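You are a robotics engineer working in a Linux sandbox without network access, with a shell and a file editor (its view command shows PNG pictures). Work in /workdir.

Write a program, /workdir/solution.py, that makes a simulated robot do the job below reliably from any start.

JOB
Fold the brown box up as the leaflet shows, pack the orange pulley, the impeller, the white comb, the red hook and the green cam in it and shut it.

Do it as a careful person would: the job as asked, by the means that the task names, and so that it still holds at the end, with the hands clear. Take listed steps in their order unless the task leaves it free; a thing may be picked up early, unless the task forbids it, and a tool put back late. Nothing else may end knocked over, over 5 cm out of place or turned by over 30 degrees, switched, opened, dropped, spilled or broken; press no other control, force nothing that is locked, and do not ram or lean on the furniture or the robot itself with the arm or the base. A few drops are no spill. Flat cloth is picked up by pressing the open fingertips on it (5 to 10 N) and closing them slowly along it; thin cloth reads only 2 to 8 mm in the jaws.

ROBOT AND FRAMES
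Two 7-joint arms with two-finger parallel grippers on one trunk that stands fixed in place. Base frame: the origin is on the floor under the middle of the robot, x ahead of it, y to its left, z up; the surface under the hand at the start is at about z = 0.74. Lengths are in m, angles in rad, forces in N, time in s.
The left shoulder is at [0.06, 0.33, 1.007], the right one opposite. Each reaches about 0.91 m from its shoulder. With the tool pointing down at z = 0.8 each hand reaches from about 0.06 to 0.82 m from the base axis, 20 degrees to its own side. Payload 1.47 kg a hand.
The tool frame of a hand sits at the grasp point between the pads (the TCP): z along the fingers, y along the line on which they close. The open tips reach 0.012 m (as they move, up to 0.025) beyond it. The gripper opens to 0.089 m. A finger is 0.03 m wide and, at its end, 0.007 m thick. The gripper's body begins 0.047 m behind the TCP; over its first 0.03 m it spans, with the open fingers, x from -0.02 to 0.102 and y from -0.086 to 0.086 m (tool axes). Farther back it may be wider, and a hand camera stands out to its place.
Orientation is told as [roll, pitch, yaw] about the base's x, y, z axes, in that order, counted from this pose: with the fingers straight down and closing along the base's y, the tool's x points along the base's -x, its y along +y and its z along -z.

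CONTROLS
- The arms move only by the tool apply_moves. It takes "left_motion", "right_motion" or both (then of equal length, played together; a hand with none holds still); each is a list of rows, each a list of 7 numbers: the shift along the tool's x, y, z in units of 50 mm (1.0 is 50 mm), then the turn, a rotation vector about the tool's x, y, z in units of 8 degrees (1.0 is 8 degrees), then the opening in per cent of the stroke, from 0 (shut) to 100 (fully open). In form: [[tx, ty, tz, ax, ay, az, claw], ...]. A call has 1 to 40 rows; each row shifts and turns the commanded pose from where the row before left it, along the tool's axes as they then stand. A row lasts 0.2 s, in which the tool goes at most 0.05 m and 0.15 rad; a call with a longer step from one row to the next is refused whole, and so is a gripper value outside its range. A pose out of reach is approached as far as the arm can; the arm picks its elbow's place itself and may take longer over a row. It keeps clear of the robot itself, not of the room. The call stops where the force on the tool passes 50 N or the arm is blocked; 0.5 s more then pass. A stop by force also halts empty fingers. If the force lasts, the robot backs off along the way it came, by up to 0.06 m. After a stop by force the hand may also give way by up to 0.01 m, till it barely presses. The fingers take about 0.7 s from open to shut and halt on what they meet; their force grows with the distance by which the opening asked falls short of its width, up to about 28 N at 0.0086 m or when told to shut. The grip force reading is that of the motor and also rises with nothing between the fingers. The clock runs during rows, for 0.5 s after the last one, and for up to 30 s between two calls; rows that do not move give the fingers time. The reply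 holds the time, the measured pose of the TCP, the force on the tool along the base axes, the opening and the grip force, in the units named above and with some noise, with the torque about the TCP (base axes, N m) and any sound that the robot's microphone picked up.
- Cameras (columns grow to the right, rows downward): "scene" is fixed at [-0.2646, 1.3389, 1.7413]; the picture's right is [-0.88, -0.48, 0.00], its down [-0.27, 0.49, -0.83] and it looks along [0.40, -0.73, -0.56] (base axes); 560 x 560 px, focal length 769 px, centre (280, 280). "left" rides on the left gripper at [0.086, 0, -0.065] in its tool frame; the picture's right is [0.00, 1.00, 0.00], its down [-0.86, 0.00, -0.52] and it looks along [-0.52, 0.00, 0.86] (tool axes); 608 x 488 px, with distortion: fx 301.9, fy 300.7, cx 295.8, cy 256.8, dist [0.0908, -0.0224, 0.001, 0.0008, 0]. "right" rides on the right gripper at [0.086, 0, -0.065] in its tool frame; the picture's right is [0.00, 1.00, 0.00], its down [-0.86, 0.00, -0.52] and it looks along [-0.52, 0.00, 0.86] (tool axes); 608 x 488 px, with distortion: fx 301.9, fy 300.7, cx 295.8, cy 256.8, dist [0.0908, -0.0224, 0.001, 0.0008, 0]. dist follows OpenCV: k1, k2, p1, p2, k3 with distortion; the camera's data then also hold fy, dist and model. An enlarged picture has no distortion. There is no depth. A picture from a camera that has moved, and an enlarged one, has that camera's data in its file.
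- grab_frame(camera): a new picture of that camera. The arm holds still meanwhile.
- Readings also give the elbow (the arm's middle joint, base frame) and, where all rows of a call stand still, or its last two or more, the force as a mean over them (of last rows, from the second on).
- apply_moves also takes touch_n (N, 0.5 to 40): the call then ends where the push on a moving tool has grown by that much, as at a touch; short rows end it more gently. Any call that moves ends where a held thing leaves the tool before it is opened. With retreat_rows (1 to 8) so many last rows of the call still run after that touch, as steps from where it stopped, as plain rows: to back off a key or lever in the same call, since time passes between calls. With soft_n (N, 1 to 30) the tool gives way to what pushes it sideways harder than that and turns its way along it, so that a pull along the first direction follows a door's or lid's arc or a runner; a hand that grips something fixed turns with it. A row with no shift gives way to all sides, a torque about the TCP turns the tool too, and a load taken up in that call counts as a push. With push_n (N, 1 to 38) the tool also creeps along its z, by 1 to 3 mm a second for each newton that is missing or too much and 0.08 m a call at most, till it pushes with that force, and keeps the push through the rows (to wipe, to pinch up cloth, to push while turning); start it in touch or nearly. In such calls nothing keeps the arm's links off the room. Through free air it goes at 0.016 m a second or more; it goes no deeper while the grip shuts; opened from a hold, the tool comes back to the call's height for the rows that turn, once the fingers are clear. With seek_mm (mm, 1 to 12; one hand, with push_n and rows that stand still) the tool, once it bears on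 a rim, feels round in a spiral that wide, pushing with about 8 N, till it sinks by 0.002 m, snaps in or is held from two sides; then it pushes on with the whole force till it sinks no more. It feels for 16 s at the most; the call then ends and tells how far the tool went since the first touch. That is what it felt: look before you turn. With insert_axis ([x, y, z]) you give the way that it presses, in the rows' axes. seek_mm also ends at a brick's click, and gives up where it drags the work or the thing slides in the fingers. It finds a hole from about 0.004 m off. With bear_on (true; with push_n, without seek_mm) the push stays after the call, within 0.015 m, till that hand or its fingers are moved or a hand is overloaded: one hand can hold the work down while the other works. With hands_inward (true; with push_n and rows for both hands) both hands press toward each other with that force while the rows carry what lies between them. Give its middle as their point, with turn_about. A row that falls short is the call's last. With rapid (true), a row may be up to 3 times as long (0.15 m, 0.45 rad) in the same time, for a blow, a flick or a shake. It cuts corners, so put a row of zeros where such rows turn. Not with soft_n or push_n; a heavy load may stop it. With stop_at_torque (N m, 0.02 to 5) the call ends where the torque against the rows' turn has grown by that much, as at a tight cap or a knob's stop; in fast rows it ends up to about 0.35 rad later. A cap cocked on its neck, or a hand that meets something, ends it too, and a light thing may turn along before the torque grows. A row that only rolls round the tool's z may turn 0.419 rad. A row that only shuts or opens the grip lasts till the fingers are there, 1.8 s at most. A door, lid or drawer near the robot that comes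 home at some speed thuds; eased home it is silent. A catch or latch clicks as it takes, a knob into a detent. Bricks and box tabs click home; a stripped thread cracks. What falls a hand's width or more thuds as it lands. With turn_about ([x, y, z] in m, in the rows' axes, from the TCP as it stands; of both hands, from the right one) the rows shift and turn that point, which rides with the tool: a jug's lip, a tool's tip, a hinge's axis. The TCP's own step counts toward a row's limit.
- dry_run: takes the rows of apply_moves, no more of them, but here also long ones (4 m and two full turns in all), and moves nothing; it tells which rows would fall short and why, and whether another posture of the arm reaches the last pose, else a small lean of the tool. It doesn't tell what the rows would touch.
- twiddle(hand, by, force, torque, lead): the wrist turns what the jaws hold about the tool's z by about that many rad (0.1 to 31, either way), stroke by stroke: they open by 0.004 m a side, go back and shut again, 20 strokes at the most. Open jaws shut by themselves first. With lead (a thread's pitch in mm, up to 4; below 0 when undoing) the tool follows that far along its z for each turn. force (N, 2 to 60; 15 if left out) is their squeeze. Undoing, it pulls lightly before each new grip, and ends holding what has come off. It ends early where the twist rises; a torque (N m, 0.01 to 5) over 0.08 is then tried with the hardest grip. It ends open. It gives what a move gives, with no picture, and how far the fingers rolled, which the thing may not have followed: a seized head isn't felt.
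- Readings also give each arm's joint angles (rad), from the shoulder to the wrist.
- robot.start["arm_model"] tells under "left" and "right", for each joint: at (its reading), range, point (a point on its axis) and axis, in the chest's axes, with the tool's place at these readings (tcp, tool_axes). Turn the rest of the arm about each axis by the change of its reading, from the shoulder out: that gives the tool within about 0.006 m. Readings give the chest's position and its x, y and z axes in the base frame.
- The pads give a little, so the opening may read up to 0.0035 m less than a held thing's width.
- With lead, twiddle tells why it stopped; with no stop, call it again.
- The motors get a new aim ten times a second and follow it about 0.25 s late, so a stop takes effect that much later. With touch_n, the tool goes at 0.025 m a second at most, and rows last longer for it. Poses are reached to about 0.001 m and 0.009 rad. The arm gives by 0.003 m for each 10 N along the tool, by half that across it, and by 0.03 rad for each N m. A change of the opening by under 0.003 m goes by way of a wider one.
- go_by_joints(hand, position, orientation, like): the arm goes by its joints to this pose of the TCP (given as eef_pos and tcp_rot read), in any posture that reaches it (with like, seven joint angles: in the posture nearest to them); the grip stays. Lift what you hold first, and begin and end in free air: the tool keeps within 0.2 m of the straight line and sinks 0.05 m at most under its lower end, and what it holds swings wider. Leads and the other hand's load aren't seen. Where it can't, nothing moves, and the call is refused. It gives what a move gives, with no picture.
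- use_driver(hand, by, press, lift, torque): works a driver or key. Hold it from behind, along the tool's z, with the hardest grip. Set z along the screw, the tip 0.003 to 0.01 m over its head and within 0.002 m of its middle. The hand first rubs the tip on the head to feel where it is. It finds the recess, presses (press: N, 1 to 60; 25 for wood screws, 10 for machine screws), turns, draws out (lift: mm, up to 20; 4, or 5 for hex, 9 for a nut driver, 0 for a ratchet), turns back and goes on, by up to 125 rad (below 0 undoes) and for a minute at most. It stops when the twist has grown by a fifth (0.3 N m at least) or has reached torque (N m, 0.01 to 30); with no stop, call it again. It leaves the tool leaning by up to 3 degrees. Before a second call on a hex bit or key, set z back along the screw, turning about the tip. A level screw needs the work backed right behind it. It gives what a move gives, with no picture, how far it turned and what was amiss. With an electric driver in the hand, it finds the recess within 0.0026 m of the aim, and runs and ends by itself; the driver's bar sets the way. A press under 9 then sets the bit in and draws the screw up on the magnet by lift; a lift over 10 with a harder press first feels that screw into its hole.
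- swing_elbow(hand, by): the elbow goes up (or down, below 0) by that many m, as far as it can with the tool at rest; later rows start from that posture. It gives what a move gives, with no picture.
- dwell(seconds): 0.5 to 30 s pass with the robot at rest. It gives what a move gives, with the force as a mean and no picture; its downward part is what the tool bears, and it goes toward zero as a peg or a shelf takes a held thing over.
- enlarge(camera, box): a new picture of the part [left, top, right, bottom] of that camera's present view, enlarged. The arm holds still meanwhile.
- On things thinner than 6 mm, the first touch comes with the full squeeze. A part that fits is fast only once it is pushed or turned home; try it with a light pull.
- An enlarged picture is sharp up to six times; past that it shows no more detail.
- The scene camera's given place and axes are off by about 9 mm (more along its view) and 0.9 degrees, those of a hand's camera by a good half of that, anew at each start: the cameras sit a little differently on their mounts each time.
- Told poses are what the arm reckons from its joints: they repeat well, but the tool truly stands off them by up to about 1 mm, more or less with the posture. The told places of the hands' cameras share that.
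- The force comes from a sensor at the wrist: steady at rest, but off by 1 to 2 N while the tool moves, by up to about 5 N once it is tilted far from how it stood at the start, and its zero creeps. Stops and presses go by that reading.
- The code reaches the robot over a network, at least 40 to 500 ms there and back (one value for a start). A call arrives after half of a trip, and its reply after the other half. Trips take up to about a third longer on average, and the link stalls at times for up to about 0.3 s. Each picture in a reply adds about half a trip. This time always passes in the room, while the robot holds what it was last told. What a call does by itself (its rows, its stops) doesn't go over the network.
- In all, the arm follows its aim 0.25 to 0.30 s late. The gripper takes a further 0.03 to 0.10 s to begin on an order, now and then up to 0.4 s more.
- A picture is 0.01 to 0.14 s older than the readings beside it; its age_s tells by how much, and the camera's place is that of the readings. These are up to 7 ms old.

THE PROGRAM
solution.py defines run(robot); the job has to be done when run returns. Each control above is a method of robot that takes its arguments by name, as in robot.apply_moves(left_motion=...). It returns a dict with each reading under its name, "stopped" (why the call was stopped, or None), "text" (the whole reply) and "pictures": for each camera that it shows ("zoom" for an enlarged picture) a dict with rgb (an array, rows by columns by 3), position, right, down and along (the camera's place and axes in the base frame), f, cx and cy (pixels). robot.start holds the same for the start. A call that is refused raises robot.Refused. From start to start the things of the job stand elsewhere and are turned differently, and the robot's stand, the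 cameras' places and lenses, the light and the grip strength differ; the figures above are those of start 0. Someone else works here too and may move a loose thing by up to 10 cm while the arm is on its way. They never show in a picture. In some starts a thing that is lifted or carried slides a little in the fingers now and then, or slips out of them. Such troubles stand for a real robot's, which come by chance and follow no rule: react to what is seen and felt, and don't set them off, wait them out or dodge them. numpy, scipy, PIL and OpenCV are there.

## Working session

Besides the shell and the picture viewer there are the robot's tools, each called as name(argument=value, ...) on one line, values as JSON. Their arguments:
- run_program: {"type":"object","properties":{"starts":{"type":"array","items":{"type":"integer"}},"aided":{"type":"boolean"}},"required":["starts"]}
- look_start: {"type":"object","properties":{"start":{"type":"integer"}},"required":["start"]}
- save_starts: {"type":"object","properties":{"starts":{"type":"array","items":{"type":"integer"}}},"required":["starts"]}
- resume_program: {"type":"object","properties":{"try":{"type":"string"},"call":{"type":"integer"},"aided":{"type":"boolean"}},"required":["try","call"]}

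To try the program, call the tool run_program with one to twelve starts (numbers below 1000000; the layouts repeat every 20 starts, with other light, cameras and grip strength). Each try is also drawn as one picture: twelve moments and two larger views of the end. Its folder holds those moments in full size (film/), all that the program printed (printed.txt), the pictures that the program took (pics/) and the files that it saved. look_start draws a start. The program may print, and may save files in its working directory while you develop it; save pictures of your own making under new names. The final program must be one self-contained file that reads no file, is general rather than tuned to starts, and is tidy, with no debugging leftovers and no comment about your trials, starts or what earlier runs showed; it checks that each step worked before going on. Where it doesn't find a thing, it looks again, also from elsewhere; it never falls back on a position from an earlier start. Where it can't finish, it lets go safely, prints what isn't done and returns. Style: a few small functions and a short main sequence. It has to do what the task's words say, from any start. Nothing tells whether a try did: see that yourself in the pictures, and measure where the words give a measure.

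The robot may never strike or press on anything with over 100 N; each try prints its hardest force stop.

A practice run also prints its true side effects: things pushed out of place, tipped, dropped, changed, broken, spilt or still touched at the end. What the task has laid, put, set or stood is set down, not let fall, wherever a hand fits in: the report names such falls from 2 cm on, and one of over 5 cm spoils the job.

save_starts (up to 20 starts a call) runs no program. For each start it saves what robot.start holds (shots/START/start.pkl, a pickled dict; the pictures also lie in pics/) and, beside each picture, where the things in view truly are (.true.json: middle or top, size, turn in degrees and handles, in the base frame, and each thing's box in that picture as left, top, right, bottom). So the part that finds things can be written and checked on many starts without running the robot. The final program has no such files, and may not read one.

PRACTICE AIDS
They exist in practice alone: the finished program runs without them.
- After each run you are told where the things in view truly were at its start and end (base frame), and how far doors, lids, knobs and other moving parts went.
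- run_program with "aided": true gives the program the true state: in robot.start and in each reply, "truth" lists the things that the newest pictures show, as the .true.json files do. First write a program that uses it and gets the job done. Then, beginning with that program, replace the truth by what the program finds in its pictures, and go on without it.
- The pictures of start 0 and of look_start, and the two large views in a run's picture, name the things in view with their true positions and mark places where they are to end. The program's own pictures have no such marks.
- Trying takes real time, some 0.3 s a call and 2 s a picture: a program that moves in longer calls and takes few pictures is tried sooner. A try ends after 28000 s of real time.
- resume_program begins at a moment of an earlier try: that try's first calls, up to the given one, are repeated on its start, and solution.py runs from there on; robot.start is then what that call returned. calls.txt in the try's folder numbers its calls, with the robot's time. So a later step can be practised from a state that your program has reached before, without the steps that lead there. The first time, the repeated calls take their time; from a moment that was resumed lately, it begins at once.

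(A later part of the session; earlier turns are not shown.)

```bash
cd /workdir && cat core.py
```

```text
import re
import numpy as np
from collections import namedtuple
from scipy.spatial.transform import Rotation

DOWN = np.diag([-1.0, 1.0, -1.0])
STROKE = 88.9
HANDS = ("left", "right")
SHOULDER = {"left": (60, 330, 1007), "right": (60, -330, 1007)}
JOINT_GIVE = np.array([0.6, 1.1, 1.6, 0.7, 0, 0.65, 0])
U, V, Z = np.eye(3)
Stop = namedtuple("Stop", "tcp axes width pace")


def vec(*a):
    return np.array(a, float)


def turn(axis, degrees):
    return Rotation.from_euler(axis, degrees, degrees=True).as_matrix()


def polar(degrees):
    return np.cos(np.radians(degrees)), np.sin(np.radians(degrees))


def grip(yaw=0, lean_u=0, lean_v=0):
    """Tool axes: fingers down, turned by yaw, the wrist then leant toward +u and +v."""
    return turn("x", -lean_v) @ turn("y", lean_u) @ turn("z", yaw) @ DOWN


def finger_reach(width):
    """How far the finger tips stand beyond the TCP at this opening."""
    return np.sqrt(55 ** 2 - (width / 2 - 9) ** 2) - 30.04


class Snag(Exception):
    """A step didn't go as it should."""


class Arms:
    """Both hands, moved by way points that are given in mm in the frame of the box."""

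    def __init__(self, robot):
        self.robot, self.reply, self.model = robot, robot.start, robot.start["arm_model"]
        self.origin, self.frame = vec(0, 0, 740), np.eye(3)
        self.carrying, self.clicks = False, 0
        self.aim, self.zero = {}, {h: np.zeros(3) for h in HANDS}
        for hand in HANDS:
            self.aim[hand] = Stop(*self.pose(hand), self.width(hand), 0)

    def set_frame(self, x, y, yaw):
        self.origin[:2], self.frame = (x, y), turn("z", yaw)

    def to_base(self, point):
        return self.origin + np.asarray(point, float) @ self.frame.T

    def to_box(self, point):
        return (np.asarray(point, float) - self.origin) @ self.frame

    def pose(self, hand):
        axes = Rotation.from_euler("xyz", self.reply[hand + "_tcp_rot"]).as_matrix() @ DOWN
        return 1000 * np.array(self.reply[hand + "_eef_pos"]), axes

    def width(self, hand):
        return 1000 * self.reply[hand + "_width"]

    def tip(self, hand, offset=(0, 0, 0)):
        tcp, axes = self.pose(hand)
        return self.to_box(tcp + axes @ (vec(0, 0, finger_reach(self.width(hand))) + offset))

    def force(self, hand):
        reading = self.reply.get(hand + "_mean force", self.reply[hand + "_wrist_force"])
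        return (np.array(reading) - self.zero[hand]) @ self.frame

    def settle(self, hand):
        """With the hand in free air: take its pose as its aim and its force reading as zero."""
        self.zero[hand] = self.zero[hand] + self.frame @ self.force(hand)
        self.aim[hand] = self.aim[hand]._replace(tcp=self.pose(hand)[0])

    def resync(self, hand):
        self.aim[hand] = Stop(*self.pose(hand), self.aim[hand].width, 0)

    def at(self, point, axes, width=0, pace=40, offset=(0, 0, 0)):
        """Way point that puts the middle of the tips, or a point offset from it, at this point."""
        axes = self.frame @ axes
        return Stop(self.to_base(point) - axes @ (vec(0, 0, finger_reach(width)) + offset), axes, width, pace)

    def easy(self, hand, point, axes):
        """The tool axes, leant as far as needed to keep the wrist well within the arm's reach."""
        arm = np.asarray(point) - 271 * axes[:, 2] - self.to_box(SHOULDER[hand])
        span = np.linalg.norm(arm)
        tilt = (np.clip(span, 285, 670) - span) / 271
        return Rotation.from_rotvec(tilt * np.cross(Z, arm) / span).as_matrix() @ axes

    def by(self, hand, shift=(0, 0, 0), width=None, pace=40):
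        """Way point at this shift from the hand's present aim."""
        aim = self.aim[hand]
        return Stop(aim.tcp + self.frame @ shift, aim.axes, aim.width if width is None else width, pace)

    def touch(self, hand, stop, newtons):
        """Moves a hand toward a way point and tells whether it met something on the way."""
        try:
            self.move(options={"touch_n": newtons}, **{hand: [stop]})
        except Snag:
            if "touch" in (self.reply["stopped"] or ""):
                return True
            raise
        return False

    def move(self, hold=0, options=None, **ways):
        """Runs the hands' way points together. Card that slides off the fingers is no reason to stop."""
        steps = self.interpolate(ways, hold)
        while any(steps.values()):
            rows = {hand + "_motion": [row(a, b) for a, b in zip([self.aim[hand]] + stops, stops[:40])]
                    for hand, stops in steps.items()}
            self.reply = self.robot.apply_moves(**rows, **(options or {}))
            self.clicks += self.reply["text"].count("click")
            stopped = self.reply["stopped"] or ""
            if "left the tool" in stopped and not self.carrying:
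                steps = self.take_up(steps, int(re.search(r"row (\d+)", stopped + " row 40").group(1)))
                continue
            self.aim.update({hand: stops[:40][-1] for hand, stops in steps.items()})
            if stopped or "out of reach" in self.reply["text"]:
                for hand in HANDS if stopped else ways:
                    self.resync(hand)
                raise Snag("a move was cut short")
            steps = {hand: stops[40:] for hand, stops in steps.items()}

    def take_up(self, steps, number):
        """The steps that are left after a stop in this row, for both hands, as a stop slackens both."""
        left = {hand: stops[min(number, len(stops)) - 1:] for hand, stops in steps.items()}
        count = len(next(iter(left.values())))
        ways = {hand: [stop._replace(pace=50) for stop in left.get(hand, [self.aim[hand]] * count)] for hand in HANDS}
        for hand in HANDS:
            self.resync(hand)
            ways[hand].insert(0, ways[hand][0]._replace(pace=4))
        return self.interpolate(ways, 0)

    def interpolate(self, ways, hold):
        steps = {hand: [self.aim[hand]] for hand in ways}
        for stops in zip(*ways.values()):
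            legs = [(steps[h][-1], s, Rotation.from_matrix(steps[h][-1].axes.T @ s.axes).as_rotvec())
                    for h, s in zip(ways, stops)]
            count = max(rows_needed(*leg) for leg in legs)
            for hand, (a, b, spin) in zip(ways, legs):
                steps[hand] += [Stop(a.tcp + t * (b.tcp - a.tcp), a.axes @ Rotation.from_rotvec(t * spin).as_matrix(),
                                     a.width + t * (b.width - a.width), 0) for t in np.arange(1, count + 1) / count]
        return {hand: stops[1:] + stops[-1:] * hold for hand, stops in steps.items()}

    def give(self, hand, force):
        """How far the arm, as it now stands, yields when the work pushes on the tool with this force."""
        model = self.model[hand]
        rotation, shift, joints = np.eye(3), np.zeros(3), []
        bends = np.array(self.reply[hand + "_joint angles"]) - model["at"]
        for point, axis, bend in zip(np.array(model["point"]), np.array(model["axis"]), bends):
            joints.append((rotation @ point + shift, rotation @ axis))
            spin = Rotation.from_rotvec(axis * bend).as_matrix()
            rotation, shift = rotation @ spin, shift + rotation @ (point - spin @ point)
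        tcp = rotation @ model["tcp"] + shift
        levers = np.array([np.cross(axis, tcp - point) for point, axis in joints]) @ self.frame
        return 0.2 * force + (JOINT_GIVE * (levers @ force)) @ levers

    def bear(self, hand, force):
        """Shifts the aim of a hand that is in touch until the work pushes back with this force."""
        for _ in range(2):
            miss = self.force(hand) - force
            if np.linalg.norm(miss) < 4:
                break
            self.move(1, **{hand: [self.by(hand, self.give(hand, miss), pace=4)]})

    def heading(self, hand, stop, wound=180):
        """A way point's yaw, counted so that the wrist is wound as near as may be to this far off its end stop."""
        side = 1 if hand == "left" else -1
        arm, ahead = stop.tcp - SHOULDER[hand], -stop.axes[:, 0]
        bearing, yaw = np.degrees(np.arctan2([arm[1], ahead[1]], [arm[0], ahead[0]]))
        return bearing + side * (wound - 180 + (side * (yaw - bearing) - wound + 180) % 360)

    def yaw(self, hand):
        return self.heading(hand, self.aim[hand], 180 + np.degrees(self.reply[hand + "_joint angles"][6]))

    def travel(self, **goals):
        """Takes hands through free air to way points, turning them the way round that their wrists allow."""
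        ways = {}
        for hand, goal in goals.items():
            aim, yaws = self.aim[hand], (self.yaw(hand), self.heading(hand, goal))
            upright = [turn("z", -yaw) @ stop.axes for yaw, stop in zip(yaws, (aim, goal))]
            tilt = Rotation.from_matrix(upright[0].T @ upright[1]).as_rotvec()
            ways[hand] = [goal._replace(tcp=aim.tcp + t * (goal.tcp - aim.tcp),
                                        axes=turn("z", np.interp(t, (0, 1), yaws)) @ upright[0]
                                        @ Rotation.from_rotvec(t * tilt).as_matrix()) for t in (1 / 3, 2 / 3, 1)]
        self.move(**ways)

    def rise(self, hand, height):
        return self.by(hand, max(0, height - self.tip(hand)[2]) * Z)


def rows_needed(a, b, spin):
    way = np.linalg.norm(b.tcp - a.tcp)
    rolls_only = way + np.linalg.norm(spin[:2]) < 1e-6
    return int(np.ceil(max(way / b.pace, np.linalg.norm(spin) / (0.4 if rolls_only else 0.14), 1) - 1e-6))


def row(a, b):
    spin = Rotation.from_matrix(a.axes.T @ b.axes).as_rotvec(degrees=True)
    return [*(a.axes.T @ (b.tcp - a.tcp) / 50).tolist(), *(spin / 8).tolist(), float(np.clip(100 * b.width / STROKE, 0, 100))]
```

```bash
cd /workdir && cat vision.py
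```

```text
from core import *
import cv2
from scipy.ndimage import map_coordinates
from scipy.optimize import least_squares

TABLE = 740
CAMERA = (86, 0, -89)
PLAN_CORNER = vec(120, -450)
PLAN = np.dstack([*np.mgrid[:740, :1100] + PLAN_CORNER[:, None, None], np.full((740, 1100), TABLE)])
Part = namedtuple("Part", "hue width length berth")
PARTS = {
    "red hook": Part((0, 9, 0.25), 50, 31, (-50, -17)),
    "white comb": Part(None, 22, 54, (-45, 35)),
    "orange pulley": Part((19, 8, 0.5), 42, 42, (51, -21)),
    "green cam": Part((130, 25, 0.16), 32, 45, (40, 31)),
    "impeller": Part((222, 18, 0.25), 47, 47, (-2, -18))}
PART_HEIGHT = 16
Panel = namedtuple("Panel", "parent out hinge outline")


def both_halves(*half):
    return [*half, *[(-u, v) for u, v in half[::-1]]]


def blank():
    """The flat box as a tree of panels, each with the way out over its crease and the crease's distance."""
    panels = {
        "base": Panel(None, -V, -81.5, both_halves((86.5, -81.5), (86.5, 81.5))),
        "front": Panel("base", -V, 81.5, both_halves((86.5, -81.5), (86.5, -134.5))),
        "rim": Panel("front", -V, 134.5, both_halves((84, -134.5), (84, -141.3))),
        "inner": Panel("rim", -V, 141.3, both_halves((83.5, -141.3), (81.3, -191.5))),
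        "back": Panel("base", V, 81.5, both_halves((86.5, 81.5), (86.5, 134.5))),
        "lid": Panel("back", V, 134.5, both_halves((82, 134.5), (82, 288))),
        "flap": Panel("lid", V, 288, both_halves((77, 288), (65, 332)))}
    ear = [(89.5, 78.5), (137.5, 78.5), (137.5, 117.5), (127.5, 137.5), (89.5, 137.5)]
    wing = [(82, 140.5), (90, 142.5), (101, 149.5), (110, 160.5), (120, 177), (126.5, 191.5), (126.5, 264), (82, 281)]
    for s in (-1, 1):
        side = [(86.5 * s, -78.5), (139.5 * s, -78.5), (139.5 * s, 78.5), (86.5 * s, 78.5)]
        panels["side", s] = Panel("base", s * U, 86.5, side)
        panels["wing", s] = Panel("lid", s * U, 82, vec(*wing) * (s, 1))
        panels["tab", s] = Panel("inner", -V, 0, [(32 * s, -191), (66 * s, -191), (66 * s, -194.3), (32 * s, -194.3)])
        for e in (-1, 1):
            panels["ear", s, e] = Panel(("side", s), e * V, 78.5, vec(*ear) * (s, e))
    return panels


PANELS = blank()


def slabs(folds):
    """The corners of each panel in the frame of the box, with the creases bent by these angles."""
    places, corners = {None: (np.eye(3), np.zeros(3))}, []
    for name, (parent, out, hinge, outline) in PANELS.items():
        bend = Rotation.from_rotvec(np.cross(out, Z) * folds.get(name, 0), degrees=True).as_matrix()
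        pivot, (rotation, shift) = hinge * out + 1.5 * Z, places[parent]
        rotation, shift = places[name] = rotation @ bend, shift + rotation @ (pivot - bend @ pivot)
        corners.append(vec(*[(u, v, z) for z in (0, 3) for u, v in outline]) @ rotation.T + shift)
    return corners


def placed(points, pose):
    return points @ turn("z", pose[2]).T + (pose[0], pose[1], TABLE)


class View:
    """A picture of a hand's camera, freed of distortion. The mount is the camera's offset from its told place."""

    def __init__(self, shot, mount):
        self.lens = np.array([[shot["f"], 0, shot["cx"]], [0, shot["fy"], shot["cy"]], [0, 0, 1]])
        self.rgb = cv2.undistort(shot["rgb"], self.lens, np.array(shot["dist"])).astype(np.float32)
        self.position, self.mount = 1000 * np.array(shot["position"]), mount
        self.axes = np.array([shot["right"], shot["down"], shot["along"]])
        smooth = cv2.GaussianBlur(self.rgb, (0, 0), 0.8) + 4
        self.warmth = np.log(smooth[..., 0] / smooth[..., 2])
        self.light = smooth.max(axis=2)
        self.clear = cv2.erode(np.float32(self.light > 55), np.ones((5, 5)))

    def project(self, points):
        spin = Rotation.from_rotvec(self.mount[3:], degrees=True).as_matrix()
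        rays = ((points - self.position) @ self.axes.T + self.mount[:3]) @ (self.lens @ spin).T
        return rays[..., :2] / np.maximum(rays[..., 2:], 20)

    def plan(self, image, height=0):
        """The image as a map of the level plane at this height over the table, 1 mm to a pixel."""
        return cv2.remap(image, np.float32(self.project(PLAN + height * Z)), None, cv2.INTER_LINEAR)

    def silhouette(self, corners):
        mask = np.zeros(self.light.shape, np.float32)
        for slab in corners:
            cv2.fillConvexPoly(mask, cv2.convexHull(np.int32(16 * self.project(slab))), 1, shift=4)
        return mask

    def outline(self, corners):
        """Spots along the box's outline, each as two corners and a share of the way, and the outward normals."""
        spots, first, flat = [], 0, self.project(np.vstack(corners))
        for slab in corners:
            ring = first + cv2.convexHull(np.float32(flat[first:first + len(slab)]), returnPoints=False)[:, 0]
            for a, b in zip(ring, np.roll(ring, -1)):
                length = min(np.linalg.norm(flat[b] - flat[a]), 600)
                spots += [(a, b, step / length) for step in np.arange(3, length - 3, 5)]
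            first += len(slab)
        spots = np.array(spots)
        along = flat[spots[:, 1].astype(int)] - flat[spots[:, 0].astype(int)]
        normals = along[:, ::-1] * (1, -1) / np.linalg.norm(along, axis=1, keepdims=True)
        beyond = self.project(points_at(spots, corners))[:, None] + vec(2, 4, 6)[:, None] * normals[:, None]
        free = sample(self.silhouette(corners), beyond).max(axis=1) < 0.5
        return spots[free], normals[free]

    def edges(self, pixels, normals, reach):
        """Along each normal, how far out the card ends (nan if it doesn't), and whether that spot is in view."""
        steps = np.arange(-reach - 2, reach + 2.1, 0.5)
        lines = pixels[:, None] + steps[:, None] * normals[:, None]
        warmth = sample(self.warmth, lines)
        drop = warmth[:, :-8] - warmth[:, 8:]
        best = (drop - 0.01 * abs(steps[4:-4])).argmax(axis=1)[:, None]
        slope = np.maximum(-np.gradient(warmth, axis=1), 0) ** 2 * (abs(np.arange(len(steps)) - 4 - best) <= 4)
        offsets = (slope * steps).sum(axis=1) / (slope.sum(axis=1) + 1e-9) - 0.35
        seen = sample(self.clear, lines[:, ::4]).min(axis=1) > 0.5
        return np.where(seen & (drop.max(axis=1) > 0.2), offsets, np.nan), seen


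def sample(image, pixels):
    return map_coordinates(image, [pixels[..., 1], pixels[..., 0]], order=1)


def points_at(spots, corners):
    corners, share = np.vstack(corners), spots[:, 2:]
    return (1 - share) * corners[spots[:, 0].astype(int)] + share * corners[spots[:, 1].astype(int)]


def search(views, folds, pose, span):
    """The pose within span (mm, mm, degrees) of this one at which most of the outline parts card from table."""
    shifts = np.stack(np.meshgrid(*[np.arange(-s, s + 1, 8) for s in span[:2]], [0]), -1).reshape(-1, 1, 3)
    best = []
    for yaw in pose[2] + np.arange(-span[2], span[2] + 1, 3):
        corners, score = [placed(slab, (*pose[:2], yaw)) for slab in slabs(folds)], 0
        for view in views:
            spots, normals = (a[::2] for a in view.outline(corners))
            pixels = view.project(points_at(spots, corners) + shifts)
            inside, outside = pixels - 6 * normals, pixels + 6 * normals
            drop = np.clip(sample(view.warmth, inside) - sample(view.warmth, outside), -0.4, 0.4)
            score = score + (drop * sample(view.clear, inside) * sample(view.clear, outside)).sum(axis=1)
        best.append((score.max(), *(pose[:2] + shifts[score.argmax(), 0, :2]), yaw))
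    return vec(*max(best)[1:])


def fit(views, folds, pose, loose=(), mounts=()):
    """Fits the pose, the loose creases and the given mounts to the card's edges. Also tells the share that fits."""
    start = np.concatenate([pose, [folds.get(name, 0) for name in loose], *mounts])
    spread = np.concatenate([(8, 8, 3), [10] * len(loose), *[(3, 3, 3, 0.3, 0.3, 0.3)] * len(mounts)])
    folds, values = dict(folds), start

    def shape(values):
        folds.update(zip(loose, values[3:]))
        for mount, offset in zip(mounts, values[3 + len(loose):].reshape(-1, 6)):
            mount[:] = offset
        return [placed(slab, values) for slab in slabs(folds)]

    def misses(values):
        corners = shape(values)
        gaps = [((view.project(points_at(spots, corners)) - goals) * normals).sum(axis=1)
                for view, spots, normals, goals in matches]
        return np.concatenate([*gaps, 0.3 * (values - start) / spread])

    for reach in (12, 8, 4, 2):
        corners, matches, in_view = shape(values), [], 0
        for view in views:
            spots, normals = view.outline(corners)
            pixels = view.project(points_at(spots, corners))
            offsets, seen = view.edges(pixels, normals, reach)
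            found, in_view = np.isfinite(offsets), in_view + seen.sum()
            matches.append((view, spots[found], normals[found], (pixels + offsets[:, None] * normals)[found]))
        result = least_squares(misses, values, x_scale=spread, loss="cauchy", f_scale=reach / 4, max_nfev=8)
        values = result.x
    gaps = misses(values)[:-len(values)]
    return values[:3], folds, (abs(gaps) < 2).sum() / max(in_view, 40)


def bare(view, corners):
    """The map of where the view is hidden by neither the fingers nor the box."""
    return view.plan(view.clear * (1 - cv2.dilate(view.silhouette(corners), np.ones((7, 7))))) > 0.9


def table_edges(view, corners):
    """The x of the table's near edge and the y of its left edge."""
    colour = np.log(view.plan(cv2.GaussianBlur(view.rgb, (0, 0), 1.5)) + 4)
    colour -= 0.7 * colour.mean(axis=2, keepdims=True)
    colour[~bare(view, corners)] = np.nan

    def first_step(strip):
        steps = np.ma.masked_invalid(strip[8:] - strip[:-8])
        size = np.linalg.norm(np.ma.median(steps, axis=1).filled(0), axis=1) * (steps.count(axis=1)[:, 0] > 40)
        if size.max() < 0.03:
            raise Snag("the table's edge isn't seen")
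        first = np.argmax(size > 0.03)
        return 4 + first + np.average(np.arange(14), weights=np.append(size, [0] * 14)[first:first + 14] ** 2)

    near = 420 - first_step(colour[300::-1, 350:800:2])
    row = int(near - PLAN_CORNER[0])
    return near, 330 + first_step(colour[row + 10:row + 330:2, 780:].transpose(1, 0, 2))


def find_part(view, corners, part, table):
    """All spots in view that have the part's colour and size, each as (misfit, x, y, direction of its width)."""
    on_table = bare(view, corners) & table
    grey = np.median(view.plan(view.rgb)[on_table], axis=0)
    hue, strength, light = cv2.split(cv2.cvtColor(cv2.GaussianBlur(view.rgb, (0, 0), 0.7) / grey, cv2.COLOR_RGB2HSV))
    if part.hue:
        middle, tolerance, least = part.hue
        mask = (abs((hue - middle + 180) % 360 - 180) < tolerance) & (strength > least) & (light > 0.25)
        mask = np.float32(mask)
        blobs = (view.plan(mask, 2) > 0.3) & (view.plan(mask, PART_HEIGHT) > 0.3)
    else:
        blobs = view.plan(np.float32((light > 1.3) & (strength < 0.17)), PART_HEIGHT) > 0.5
    blobs = cv2.morphologyEx(np.uint8(blobs & table), cv2.MORPH_CLOSE, np.ones((5, 5)))
    clutter = view.plan(np.float32((abs(light - 0.97) > 0.22) | (strength > 0.12)))
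    angles, found = np.arange(180), []
    across = np.array(polar(angles))
    for contour in cv2.findContours(blobs, cv2.RETR_EXTERNAL, cv2.CHAIN_APPROX_NONE)[0]:
        spans = (contour[:, 0, ::-1] + PLAN_CORNER) @ across
        size, middle = np.ptp(spans, axis=0) + 1, (spans.max(axis=0) + spans.min(axis=0)) / 2
        misfit = np.hypot(size - part.width, np.roll(size, -90) - part.length)
        best = (misfit + 0.5 * size).argmin()
        centre = np.linalg.solve(across[:, [best, best - 90]].T, middle[[best, best - 90]])
        if misfit[best] < 10:
            ring = centre + np.vstack([radius * side * across.T for radius in (40, 46) for side in (-1, 1)])
            crowded = sample(clutter, (ring - PLAN_CORNER)[:, ::-1]).mean()
            found.append((misfit[best] + 20 * crowded, *centre, best))
    return sorted(spot for spot in found if spot[0] < 14)


def scan(view, folds, pose, name):
    """The angle of a crease at which the box's silhouette best covers the card in the picture."""
    def cover(angle):
        return view.silhouette([placed(slab, pose) for slab in slabs({**folds, name: angle})])

    card = view.warmth > np.median(view.warmth[cover(folds[name]) * view.clear > 0]) - 0.2
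    return min(range(0, 116, 5), key=lambda a: (abs(cover(a) - card) * view.clear).sum() + 2 * abs(a - folds[name]))


class Box:
    """What the pictures have shown: the box's pose and creases, the table's edges and where the parts lie."""

    def __init__(self, arms):
        self.arms, self.pose, self.folds, self.table, self.parts = arms, None, {}, None, {}
        self.mounts = {hand: np.zeros(6) for hand in HANDS}

    def view(self, hand):
        return View(self.arms.robot.grab_frame(camera=hand)["pictures"][hand], self.mounts[hand])

    def corners(self):
        return [placed(slab, self.pose) for slab in slabs(self.folds)]

    def believe(self, pose, folds, share):
        """Takes a fit for true if most of the outline bears it out."""
        if share > 0.7:
            self.pose, self.folds = pose, folds
            self.arms.set_frame(*pose)
        return share > 0.7

    def track(self, view, loose=()):
        """Finds the box near where it was, else farther off, and measures the loose creases."""
        for span in ((0, 0, 0), (32, 32, 9), (136, 136, 36)):
            pose = fit([view], self.folds, search([view], self.folds, self.pose, span))[0]
            folds = dict(self.folds)
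            for name in loose:
                folds[name] = scan(view, folds, pose, name)
            if self.believe(*fit([view], folds, pose, loose)):
                return True
        return False

    def note_parts(self, view):
        """Notes where the parts in this view lie and gives their names."""
        (near, left), corners, seen = self.table, self.corners(), []
        table = (PLAN[..., 0] > near) & (PLAN[..., 0] < near + 460) & (PLAN[..., 1] < left)
        for name, part in PARTS.items():
            for spot in find_part(view, corners, part, table)[:1]:
                if name not in self.parts or spot[0] < self.parts[name][0] + 3:
                    self.parts[name] = vec(*spot)
                    seen.append(name)
        return seen
```

```bash
cd /workdir && cat steps.py && cat dev.py
```

```text
from vision import *


def park(arms, left=90, right=None, middle=0):
    """Takes the hands up and apart to either side of this v, and turns them to these yaws."""
    spots = {"left": vec(0, middle + 250, 220), "right": vec(0, middle - 200, 220)}
    kept = {hand: arms.frame.T @ grip(arms.yaw(hand)) for hand in HANDS}
    arms.move(**{hand: [arms.rise(hand, 150), arms.at(spots[hand], kept[hand])] for hand in HANDS})
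    arms.travel(**{hand: arms.at(spots[hand], kept[hand] if yaw is None else grip(yaw))
                   for hand, yaw in zip(HANDS, (left, right))})


def look(arms, box, expected=None, middle=0):
    """Looks down on the box, measures where it is and the creases that should have moved, and gives the view."""
    box.folds.update(expected or {})
    park(arms, middle=middle)
    for shift in ((0, 0, 320), (30, 40, 400), (-30, -40, 400)):
        arms.move(left=[arms.at(middle * V + shift, grip(90, 0, 18), offset=CAMERA)])
        view = box.view("left")
        if box.track(view, list(expected or {})):
            return view
    raise Snag("the box isn't seen as it should be")


def demand(box, least, *names):
    for name in names:
        if box.folds[name] < least:
            raise Snag(f"the crease {name} stands at {box.folds[name]:.0f} degrees")


def survey(arms, box):
    """Views the blank with each camera from two sides, which also tells how the cameras sit on the hands."""
    for height in (0, 40, -30):
        def at(x, y, z, axes):
            return arms.at((x, y, z + height), axes)

        arms.travel(left=at(400, 190, 300, grip(0, 15)), right=at(430, -170, 280, grip(0, 10)))
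        views = [box.view("left"), box.view("right")]
        arms.travel(left=at(440, 200, 250, grip(180, -10)))
        views.append(box.view("left"))
        arms.travel(left=at(400, 450, 280, grip(180)), right=at(400, 0, 300, grip(0, 15, -10)))
        views.append(box.view("right"))
        arms.travel(right=at(440, 50, 250, grip(180, -10, -10)))
        views.append(box.view("right"))
        pose = search([views[0], views[3]], {}, vec(440, 120, 0), (176, 176, 51))
        if box.believe(*fit(views, {}, pose, mounts=list(box.mounts.values()))):
            box.table = table_edges(views[0], box.corners())
            for view in views:
                box.note_parts(view)
            return
    raise Snag("the blank isn't found")


def free_y(box, x, ys, liked, zones):
    """The y for the box's middle, near the liked one, that keeps these zones (u, v, half sizes) free of parts."""
    def worth(y):
        gaps = [np.linalg.norm(np.maximum(abs(spot[1:3] - (x + u, y + v)) - half, 0))
                for spot in box.parts.values() for u, v, *half in zones]
        return min(gaps + [32]) - 0.02 * abs(y - liked)
    return max(ys, key=worth)


def place_blank(arms, box):
    """Drags the blank with both hands till it lies square to the robot, with table all round its sides."""
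    x = max(box.table[0] + 163, 375)
    y = free_y(box, x, range(170, 241, 5), 180, [(0, -97, 87, 97), (0, 0, 140, 138), (0, -212, 20, 20), (0, 0, 178, 20)])
    spots = {"left": (115 * V, grip(180, 0, 15)), "right": (-110 * V, grip(-15, 0, -15))}
    for _ in range(4):
        if np.all(abs(box.pose - (x, y, 0)) < (7, 10, 3)):
            return
        arms.move(right=[arms.at((0, -200, 220), arms.frame.T @ arms.aim["right"].axes)])
        arms.travel(**{hand: arms.at(spot * 1.5 + 150 * Z, axes) for hand, (spot, axes) in spots.items()})
        for hand, (spot, axes) in spots.items():
            hold_down(arms, hand, spot, axes, newtons=8)
        grips = {hand: arms.to_box(arms.aim[hand].tcp) for hand in HANDS}
        ways = {hand: [] for hand in HANDS}
        for pose in np.linspace(box.pose, (x, y, 0), 5)[1:]:
            arms.set_frame(*pose)
            for hand in HANDS:
                ways[hand].append(Stop(arms.to_base(grips[hand]), arms.frame @ spots[hand][1], 0, 12))
        arms.move(**ways)
        arms.move(**{hand: [arms.by(hand, 12 * Z, pace=6)] for hand in HANDS})
        box.pose = vec(x, y, 0)
        look(arms, box)
    raise Snag("the blank doesn't slide into place")


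def hold_down(arms, hand, point, axes, width=0, brace=(0, 0, 0), newtons=25):
    force = newtons * Z + brace
    arms.move(**{hand: [arms.at(point + 85 * Z, axes, width), arms.at(point + 12 * Z, axes, width)]})
    arms.settle(hand)
    card = point + 3 * Z
    arms.move(1, **{hand: [arms.at(card, axes, width, 4), arms.at(card - 0.8 * arms.give(hand, force), axes, width, 4)]})
    arms.bear(hand, force)


def let_up(arms, hand):
    tip, axes, width = arms.tip(hand), arms.frame.T @ arms.aim[hand].axes, arms.aim[hand].width
    width += 8 * (width > 0)
    arms.move(**{hand: [arms.by(hand, 4 * Z, width), arms.at(tip + 3 * Z, axes, width, 5),
                        arms.at(tip + 90 * Z, axes, width)]})


def press_edge(arms, hand, hinge, out, length, axes, newtons):
    """Sets a shut hand on the table and presses it against a panel's edge. Gives a maker of way points for it."""
    nose, slack = (-15 * np.sign(axes[:, 0] @ out), -4 * np.sign(axes[2, 1]), 0), 0

    def at(distance, z, pace=40, load=0, lift=0):
        point = hinge + (distance + slack) * out + z * Z - arms.give(hand, load * out + lift * Z)
        return arms.at(point, axes, 0, pace, nose)

    arms.move(**{hand: [at(length + 7, 85), at(length + 7, 6)]})
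    arms.settle(hand)
    arms.move(1, **{hand: [at(length + 7, -0.7, 3), at(length, -0.7, 3), at(length, -0.7, 2.5, newtons)]})
    arms.bear(hand, newtons * out + 2 * Z)
    slack = (arms.aim[hand].tcp - at(length, 0, 0, newtons).tcp) @ arms.frame @ out
    return at


def fold_panel(arms, hand, hinge, out, length, axes, angle):
    """Raises a flat panel a little by its edge, gets under it and holds it bent far over, as card springs back."""
    at, lever = press_edge(arms, hand, hinge, out, length, axes, 13), 0.8 * length
    way = [at(length * c, length * s, 4, 13) for c, s in map(polar, (8, 16, 24, 32))]
    way += [at(length + 8, length * 0.53, 8), at(length + 8, 1, 15), at(length, 1, 5, 10)]
    way += [at(length * c, length * s - 10, 6, 10) for c, s in map(polar, range(20, 56, 7))]
    way += [at(lever * c + 1.5 * s, lever * s - 1.5 * c, 10, 6) for c, s in map(polar, np.linspace(70, angle - 20, 5))]
    c, s = polar(angle)
    arms.move(22, **{hand: way + [at(lever * c, lever * s + 3, 4, 10 * s, -10 * c)]})
    arms.move(**{hand: [at(-15, 50, 15), at(10, 90, 20)]})


def fold_edgewise(arms, s, middle, half_width, length, lean, angle):
    """Folds the panel on the near (-1) or far (1) edge of the base or the lid, which the other hand holds down."""
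    hand, holder = HANDS[::s]
    park(arms, 180, 0, 0.9 * middle)
    hold_down(arms, holder, middle * V - 45 * s * U, grip(90 - 90 * s, 0, -25 * s), brace=-4 * s * U)
    fold_panel(arms, hand, middle * V + half_width * s * U, s * U, length, grip(90 + 90 * s, 0, lean * s), angle)
    let_up(arms, holder)


def fold_side(arms, box, s):
    fold_edgewise(arms, s, 0, 86.5, 53, 15, 147)
    look(arms, box, {("side", s): 85})
    demand(box, 72, ("side", s))


def fold_wing(arms, box, s):
    fold_edgewise(arms, s, 227, 82, 44.5, 20, 155)
    look(arms, box, {("wing", s): 94}, 200)
    demand(box, 84, ("wing", s))


def sweep_ear(arms, hand, s, e, axes):
    """Sweeps an ear round with one finger and pinches it against its side to crease it."""
    def at(du, dv, z=20, width=0, pace=15):
        point, finger = vec(s * (86.5 + du), e * (78.5 + dv), z), (0, -np.sign(s * axes[0, 1]) * (width / 2 + 4), 0)
        return arms.at(point, arms.easy(hand, point + s * width / 2 * U, axes), width, pace, finger)

    arms.move(12, **{hand: [at(48, 35, 90, pace=40), at(48, 35, pace=25), at(48, 35), at(18, 58), at(0, 61), at(-23, 55),
                            at(-40, 38), at(-42, 34, 20, 76, 1.2), at(-46, 15, 20, 76), at(-42, -10, 20, 76),
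                            at(-24, -25, 20, 26, 3)]})
    arms.move(**{hand: [at(-76, -25, 20, 84, 8), at(-66, -25, 20, 84, 6), at(-66, -25, 90, 84, 30)]})


def fold_ears(arms, box, e):
    """Folds in the two ears at the front (-1) or the back (1)."""
    hand, holder = HANDS[::e]
    park(arms, 270, 90)
    hold_down(arms, holder, (-70 if e > 0 else 45) * V, grip(180 - 90 * e, 0, -10 * e), 50)
    for s in (-1, 1):
        sweep_ear(arms, hand, s, e, grip(180 + 90 * e, 0, 8 * e))
    let_up(arms, holder)
    look(arms, box, {("ear", -1, e): 85, ("ear", 1, e): 85})
    demand(box, 55, ("ear", -1, e), ("ear", 1, e))


def raise_front(arms):
    at = press_edge(arms, "right", -81.5 * V, -V, 110, grip(90), 11)
    arc = [(11, 109.7, 10), (22, 109, 8), (33, 108.5, 6), (45, 108, 5), (57, 107, 4), (68, 106, 4), (81, 105, 4), (90, 103, 4)]
    way = [at(np.sqrt(radius ** 2 - z ** 2), z, 4, load) for z, radius, load in arc]
    arms.move(10, right=way + [at(30, 96, 6, 3), at(12, 98, 6, 3), at(-3, 97, 6, 3)])
    arms.move(right=[at(40, 98, 15), at(80, 90, 15), at(115, 85, 20)])


def roll_front(arms):
    """One finger backs the front wall while the other rolls the inner wall over the ears and down."""
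    def jaws(outer, inner, pace=6):
        a, b = (vec(0, -81.5 - distance, z) for distance, z in (outer, inner))
        lean = np.degrees(np.arctan2(b[2] - a[2], b[1] - a[1]))
        return arms.at((a + b) / 2, grip(180, 0, -lean), np.linalg.norm(b - a), pace)

    arms.move(right=[jaws((138, 50), (103, 85), 20), jaws((123, 40), (88, 75), 10)])
    arms.settle("right")
    arms.move(right=[jaws((88, 50), (53, 85)), jaws((53, 60), (18, 95)), jaws((25, 62), (-10, 97))])
    for outer, inner in [((13, 49), (-24, 84)), ((7, 40), (-27, 68)), ((5, 35), (-24, 57)), ((4, 30), (-21, 50)),
                         ((3, 27), (-21, 40)), ((2.5, 20), (-26, 28)), ((2.5, 12), (-33, 14)), ((2, 12), (-24, 12)),
                         ((1.5, 13), (-16, 13)), ((1.5, 13), (-9, 13))]:
        arms.move(1, right=[jaws(outer, inner)])
        if arms.force("right")[2] > 32:
            raise Snag("the inner wall jams")
    arms.move(2, right=[arms.at((0, -78, 13), grip(180), 0, 4)])
    arms.move(right=[arms.at((0, -78, z), grip(180), 30, pace) for z, pace in ((18, 4), (20, 4), (75, 40))])


def fold_front(arms, box):
    park(arms, 270, 90)
    hold_down(arms, "left", 45 * V, grip(270, 0, 10), 50)
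    arms.clicks = 0
    raise_front(arms)
    roll_front(arms)
    arms.move(2, right=[arms.by("right", width=0, pace=1), arms.at((0, -74, 75), grip(180)),
                        arms.at((0, -74, 60), grip(180), 0, 5), arms.at((0, -74, 51), grip(180), 0, 2)])
    arms.move(right=[arms.at((0, -74, 100), grip(180))])
    let_up(arms, "left")
    box.folds.update({name: 90 for s in (-1, 1) for name in (("side", s), ("ear", s, -1))}, rim=81)
    look(arms, box, {"front": 90, "inner": 98})
    if arms.clicks < 2:
        raise Snag("the tabs haven't clicked")


def slide_tray(arms, box):
    """Draws the tray along by its front wall till the lid and its flap lie well on the table."""
    x, last = box.pose[0], int(min(130, box.table[1] - 360))
    y = free_y(box, x, range(last, min(last, 20) - 1, -5), 50, [(0, 0, 90, 85), (0, -102, 20, 20), (0, 227, 165, 20)])
    for _ in range(3):
        if abs(box.pose[1] - y) < 10:
            return
        park(arms, right=180)
        wall = vec(0, -78, 30)
        arms.move(right=[arms.at(wall + 60 * Z, grip(180), 40), arms.at(wall, grip(180), 40, 20), arms.at(wall, grip(180))])
        box.pose = vec(x, y, 0)
        arms.set_frame(x, y - 4, 0)
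        arms.move(right=[arms.at(wall, grip(180), 0, 15), arms.at(wall, grip(180), 40), arms.at(wall, grip(180), 40),
                         arms.at(wall + 70 * Z, grip(180), 40)])
        look(arms, box)
    raise Snag("the tray doesn't slide")


def fold_back(arms, box):
    """Creases the back wall by pinning it and tipping the tray up. The tray stays tipped and the lid flat."""
    park(arms, 180, 90)
    hold_down(arms, "left", vec(-8, 108, 0), grip(180, 0, 35), brace=4 * V)
    at = press_edge(arms, "right", 81.5 * V, -V, 164.5, grip(90), 9)

    def arc(angles, load, radius=164.5):
        return [at(radius * c - 6 * s, radius * s + 6 * c, 10, load * c, load * s) for c, s in map(polar, angles)]

    arms.move(15, right=arc(range(0, 91, 9), 9))
    arms.move(right=arc((80, 70, 60), 6) + arc([50], 0, 170) + arc([45], 0, 200))
    let_up(arms, "left")
    look(arms, box, {"base": 38, "back": 38}, 120)
    demand(box, 25, "back")


def fold_flap(arms, box):
    """Folds the flap only part way, so that its spring will hold it against the front wall."""
    park(arms, 270, 0, 200)
    hold_down(arms, "right", 190 * V, grip(0, 0, -25), brace=-4 * V)
    fold_panel(arms, "left", 288 * V, V, 44, grip(270), 103)
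    let_up(arms, "right")
    look(arms, box, {"flap": 63}, 230)
    demand(box, 50, "flap")


def lower_tray(arms, box):
    park(arms, 180, 90, 150)
    arc = [vec(0, 81.5 - 160 * c + 56 * s, 1.5 + 160 * s + 56 * c) for c, s in map(polar, range(60, -1, -10))]
    arms.move(right=[arms.at(point, grip(90), 0, 15) for point in arc])
    look(arms, box, {"base": 0, "back": box.folds["back"]}, 40)
    if box.folds["base"] > 6:
        raise Snag("the tray is still tipped")


def hand_for(point):
    spans = [np.linalg.norm(point[:2] - SHOULDER[hand][:2]) for hand in HANDS]
    return "left" if spans[1] > max(675, spans[0]) else "right"


def grasp_pose(arms, box, name, hand):
    """Where the tips and the tool's axes go to grip a part, with the camera on the robot's side where possible."""
    part, (_, x, y, across) = PARTS[name], box.parts[name]
    bearing = np.degrees(np.arctan2(y - SHOULDER[hand][1], x - SHOULDER[hand][0]))
    yaws = np.arange(0, 360, 10) if part.width == part.length else across + vec(90, 270)
    others = [spot[1:3] for other, spot in box.parts.items() if other != name] + [vec(9e3, 0)]

    def worth(yaw):
        fingers = [(x, y) + side * (part.width / 2 + 15) * vec(*polar(yaw + 90)) for side in (-1, 1)]
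        room = min(np.linalg.norm(finger - other) for finger in fingers for other in others)
        return min(room, 55) / 10 + polar(yaw - bearing + (20 if hand == "right" else -20))[0]

    point = arms.to_box((x, y, TABLE))
    axes = arms.easy(hand, point, arms.frame.T @ grip(max(yaws, key=worth)))
    return point + (2.5 + 15 * abs(axes[2, 0]) + part.width / 2 * abs(axes[2, 1])) * Z, axes


def seek_part(arms, box, name):
    """Looks over the table from one place after another till the part is seen."""
    park(arms)
    for x, y, yaw in ((420, -170, -10), (560, -120, -10), (350, -200, -90), (520, 0, -10), (480, -200, -180)):
        arms.travel(right=arms.at(arms.to_box((x, y, TABLE + 270)), arms.frame.T @ grip(yaw), 88))
        if name in box.note_parts(box.view("right")):
            return
    if name not in box.note_parts(look(arms, box, middle=40)):
        raise Snag(f"the {name} isn't found")


def pick(arms, box, name):
    """Hovers over the part till it is seen to lie still under the fingers, then grips and lifts it."""
    width, hand = PARTS[name].width, "right"
    for _ in range(6):
        if name not in box.parts:
            seek_part(arms, box, name)
        known = box.parts[name]
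        if hand != hand_for(known[1:3]):
            hand = hand_for(known[1:3])
            park(arms, 0, middle=-60)
        point, axes = grasp_pose(arms, box, name, hand)
        arms.move(**{hand: [arms.rise(hand, 110)]})
        arms.travel(**{hand: arms.at(point + 110 * Z, axes, 88)})
        del box.parts[name]
        if name in box.note_parts(box.view(hand)) and np.linalg.norm(box.parts[name][1:3] - known[1:3]) < 8:
            break
    else:
        raise Snag(f"the {name} isn't found")
    point, axes = grasp_pose(arms, box, name, hand)
    arms.travel(**{hand: arms.at(point + 40 * Z, axes, width + 18)})
    if arms.touch(hand, arms.at(point, axes, width + 18, 5), 6) and arms.tip(hand)[2] > point[2] + 5:
        raise Snag(f"the fingers don't get round the {name}")
    arms.move(2, **{hand: [arms.at(point, axes, width)._replace(width=0)]})
    arms.carrying = True
    arms.move(**{hand: [arms.by(hand, 72 * Z, pace=15)]})
    if arms.width(hand) < 12:
        raise Snag(f"the {name} isn't gripped")
    return hand


def set_down(arms, hand, name):
    part, width = PARTS[name], arms.width(hand)
    axes = grip(0 if abs(arms.yaw(hand)) < 100 else 180)

    def at(z, pace):
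        return arms.at((*part.berth, z), axes, width, pace)._replace(width=0)

    arms.travel(**{hand: at(78, 30)})
    arms.touch(hand, at(1, 5), 5)
    if arms.tip(hand)[2] > 22 or arms.width(hand) < 12:
        raise Snag(f"the {name} doesn't get down into the box")
    arms.carrying = False
    arms.move(1, **{hand: [arms.by(hand, width=width + 9)]})
    arms.move(**{hand: [arms.by(hand, 25 * Z, pace=10), arms.by(hand, 100 * Z)]})


def packed(arms, box, name):
    return name in box.parts and np.all(abs(arms.to_box((*box.parts[name][1:3], 0))[:2] - 2 * V[:2]) < (62, 52))


def pack(arms, box):
    for name in PARTS:
        if not packed(arms, box, name):
            park(arms, right=0)
            hand = pick(arms, box, name)
            set_down(arms, hand, name)
    box.parts.clear()
    box.note_parts(look(arms, box, middle=20))
    for name in PARTS:
        if not packed(arms, box, name):
            raise Snag(f"the {name} isn't in the box")


def shut_lid(arms, box):
    """The left hand spans back wall and lid and rolls them shut. The right backs the box and tucks the flap in."""
    def span(distance, z, lean, pace=10):
        return arms.at((0, 81.5 + distance, z), grip(180, 0, lean), 60, pace, (0, -30, 0))

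    def face(v, z, lean=0, pace=10):
        return arms.at((0, v, z), grip(90, 0, lean), 0, pace, (-15, 0, 0))

    park(arms, 180, 90, 60)
    arms.move(left=[span(250, 150, 45, 40), span(250, 38, 72, 20)], right=[face(-110, 110, -25, 40), face(-100, 40, -25, 20)])
    arms.move(left=[span(60, 35, 72, 20), span(36, 35, 72), span(18, 42, 72), span(-1, 45, 72)], right=[face(-83, 40, -25)] * 4)
    arms.move(left=[span(-1, 45, 29, 6)])
    arms.move(right=[face(-115, 45, -25), face(-115, 60), face(-72, 60, 0, 4)])
    arms.move(left=[span(-1, 45, 15, 3)])
    arms.move(right=[face(-95, 62), face(-95, 50, -20), face(-83, 45, -20)])
    arms.move(10, left=[span(-1, 45, 6, 3), span(-1, 45, -4, 2)])
    arms.move(left=[arms.by("left", (0, 5, 6), 68, 3), arms.by("left", (0, 30, 120), 68, 8)])
    arms.move(right=[face(-100, 50, -20), face(-100, 150, -20)])
    box.folds.update({("ear", -1, 1): 90, ("ear", 1, 1): 90})
    look(arms, box, {"back": 90, "lid": 92, "flap": 88})
    demand(box, 85, "back", "lid")
    demand(box, 70, "flap")


STEPS = [
    ("find the blank", survey),
    ("square the blank", place_blank),
    ("fold the near side", fold_side, -1),
    ("fold the far side", fold_side, 1),
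    ("fold the back ears", fold_ears, 1),
    ("fold the front ears", fold_ears, -1),
    ("fold and lock the front wall", fold_front),
    ("draw the lid onto the table", slide_tray),
    ("fold the back wall", fold_back),
    ("fold the near wing", fold_wing, -1),
    ("fold the far wing", fold_wing, 1),
    ("fold the lid's flap", fold_flap),
    ("set the tray level", lower_tray),
    ("pack the parts", pack),
    ("shut the lid", shut_lid)]
import sys,json,pickle,inspect,time,traceback,os
import core,vision,steps
from steps import *
np.set_printoptions(precision=1,suppress=True,linewidth=200)
f=lambda v,n=0:'('+' '.join(f'{x:.{n}f}' for x in v)+')'
short=lambda n:''.join(w[0] for w in n.split()[2:])
class Spy:
    """wraps the robot: counts calls, logs"""
    def __init__(s,r,base=0): s.r=r; s.start=r.start; s.Refused=r.Refused; s.n=base; s.truth={}
    def __getattr__(s,k):
        def call(**a):
            r=getattr(s.r,k)(**a); s.n+=1
            if k=='grab_frame': s.truth={t['name']:t for t in r.get('truth',[])}
            return r
        return call
LOG=open('log.txt','w')
def log(*a,show=False):
    print(*a,file=LOG,flush=True)
    if show: print(*a)
class Dev(Arms):
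    verbose=False
    def move(s,hold=0,options=None,**ways):
        ok=False
        try: super().move(hold,options,**ways); ok=True
        finally:
            fr=[x for x in inspect.stack(0)[1:] if x.function not in('move','travel','touch')][0]; r=s.reply; o=f"#{s.robot.n}[{r['t']}] {fr.function}:{fr.lineno}"
            for h in ways: o+=f" {h[0].upper()}{f(s.tip(h),1)} e{f((s.pose(h)[0]-s.aim[h].tcp)@s.frame)} F{f(s.force(h))}"+(f" w{s.width(h):.1f}" if s.width(h)>0.2 else '')
            extra=[l for l in r['text'].split('\n') if l and not l.startswith(('stops so far','left_','right_','chest','t:','left joints','right joints'))]
            log(o,*[e[:200] for e in extra],show=s.verbose or (not ok and not options))
    def peek(s,tag='',cam='left'):
        s.robot.grab_frame(camera=cam); log('   PEEK',tag,s.truth(),show=True)
    def truth(s):
        T=s.robot.truth; b=T.get('brown box')
        return (f(s.to_box(np.array(b['centre'])*1000))+f" {b['yaw']:.0f} {b['tilt']} " if b else '')+' '.join(short(n)+str(round(t['now'])) for n,t in sorted(T.items()) if 'now' in t and abs(t['now'])>1.4)
class DevBox(Box):
    def believe(s,pose,folds,share):
        ok=super().believe(pose,folds,share); nm=lambda k:k if isinstance(k,str) else k[0]+''.join('-+'[i>0] for i in k[1:])
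        log(f'   FIT #{s.arms.robot.n} {share:.2f}',pose,' '.join(f'{nm(k)}{folds[k]:.0f}' for k in s.loose),'| true',s.arms.truth(),show=s.show or not ok)
        return ok
    loose=(); show=True
    def track(s,view,loose=()): s.loose=loose; return super().track(view,loose)
    def note_parts(s,view):
        seen=super().note_parts(view); T=s.arms.robot.truth
        log(f'   PARTS #{s.arms.robot.n}',*[n.split()[-1]+'m%.0f'%s.parts[n][0]+(f(np.r_[s.parts[n][1:3]-1000*np.array(T[n]['centre'][:2]),(s.parts[n][3]-T[n]['yaw']+45)%90-45]) if n in T else f(s.parts[n][1:])) for n in seen])
        return seen
def setup(robot,src=None,k=None):
    """src: run folder to take the state before step k from"""
    if src:
        st=pickle.load(open(f'/workdir/runs/{src}/state{k}.pkl','rb')); robot.start['arm_model']=st['model']
        arms=Dev(Spy(robot,st['n'])); box=DevBox(arms); box.__dict__.update(st['box']); arms.zero=st['zero']; arms.set_frame(*box.pose)
    else: arms=Dev(Spy(robot)); box=DevBox(arms)
    return arms,box
def play(arms,box,first=0,last=99):
    for k,(name,step,*a) in enumerate(steps.STEPS):
        if not first<=k<=last: continue
        pickle.dump(dict(model=arms.model,n=arms.robot.n,zero=arms.zero,box={q:v for q,v in box.__dict__.items() if q!='arms'}),open(f'state{k}.pkl','wb'))
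        log(f'STEP {k} #{arms.robot.n} t{arms.reply["t"]:.0f} {name}')
        try: step(arms,box,*a)
        except Snag as e:
            log('SNAG',k,name,e,[f'{x.name}:{x.lineno}' for x in traceback.extract_tb(e.__traceback__)][1:-2],show=True); return False
    return True
```

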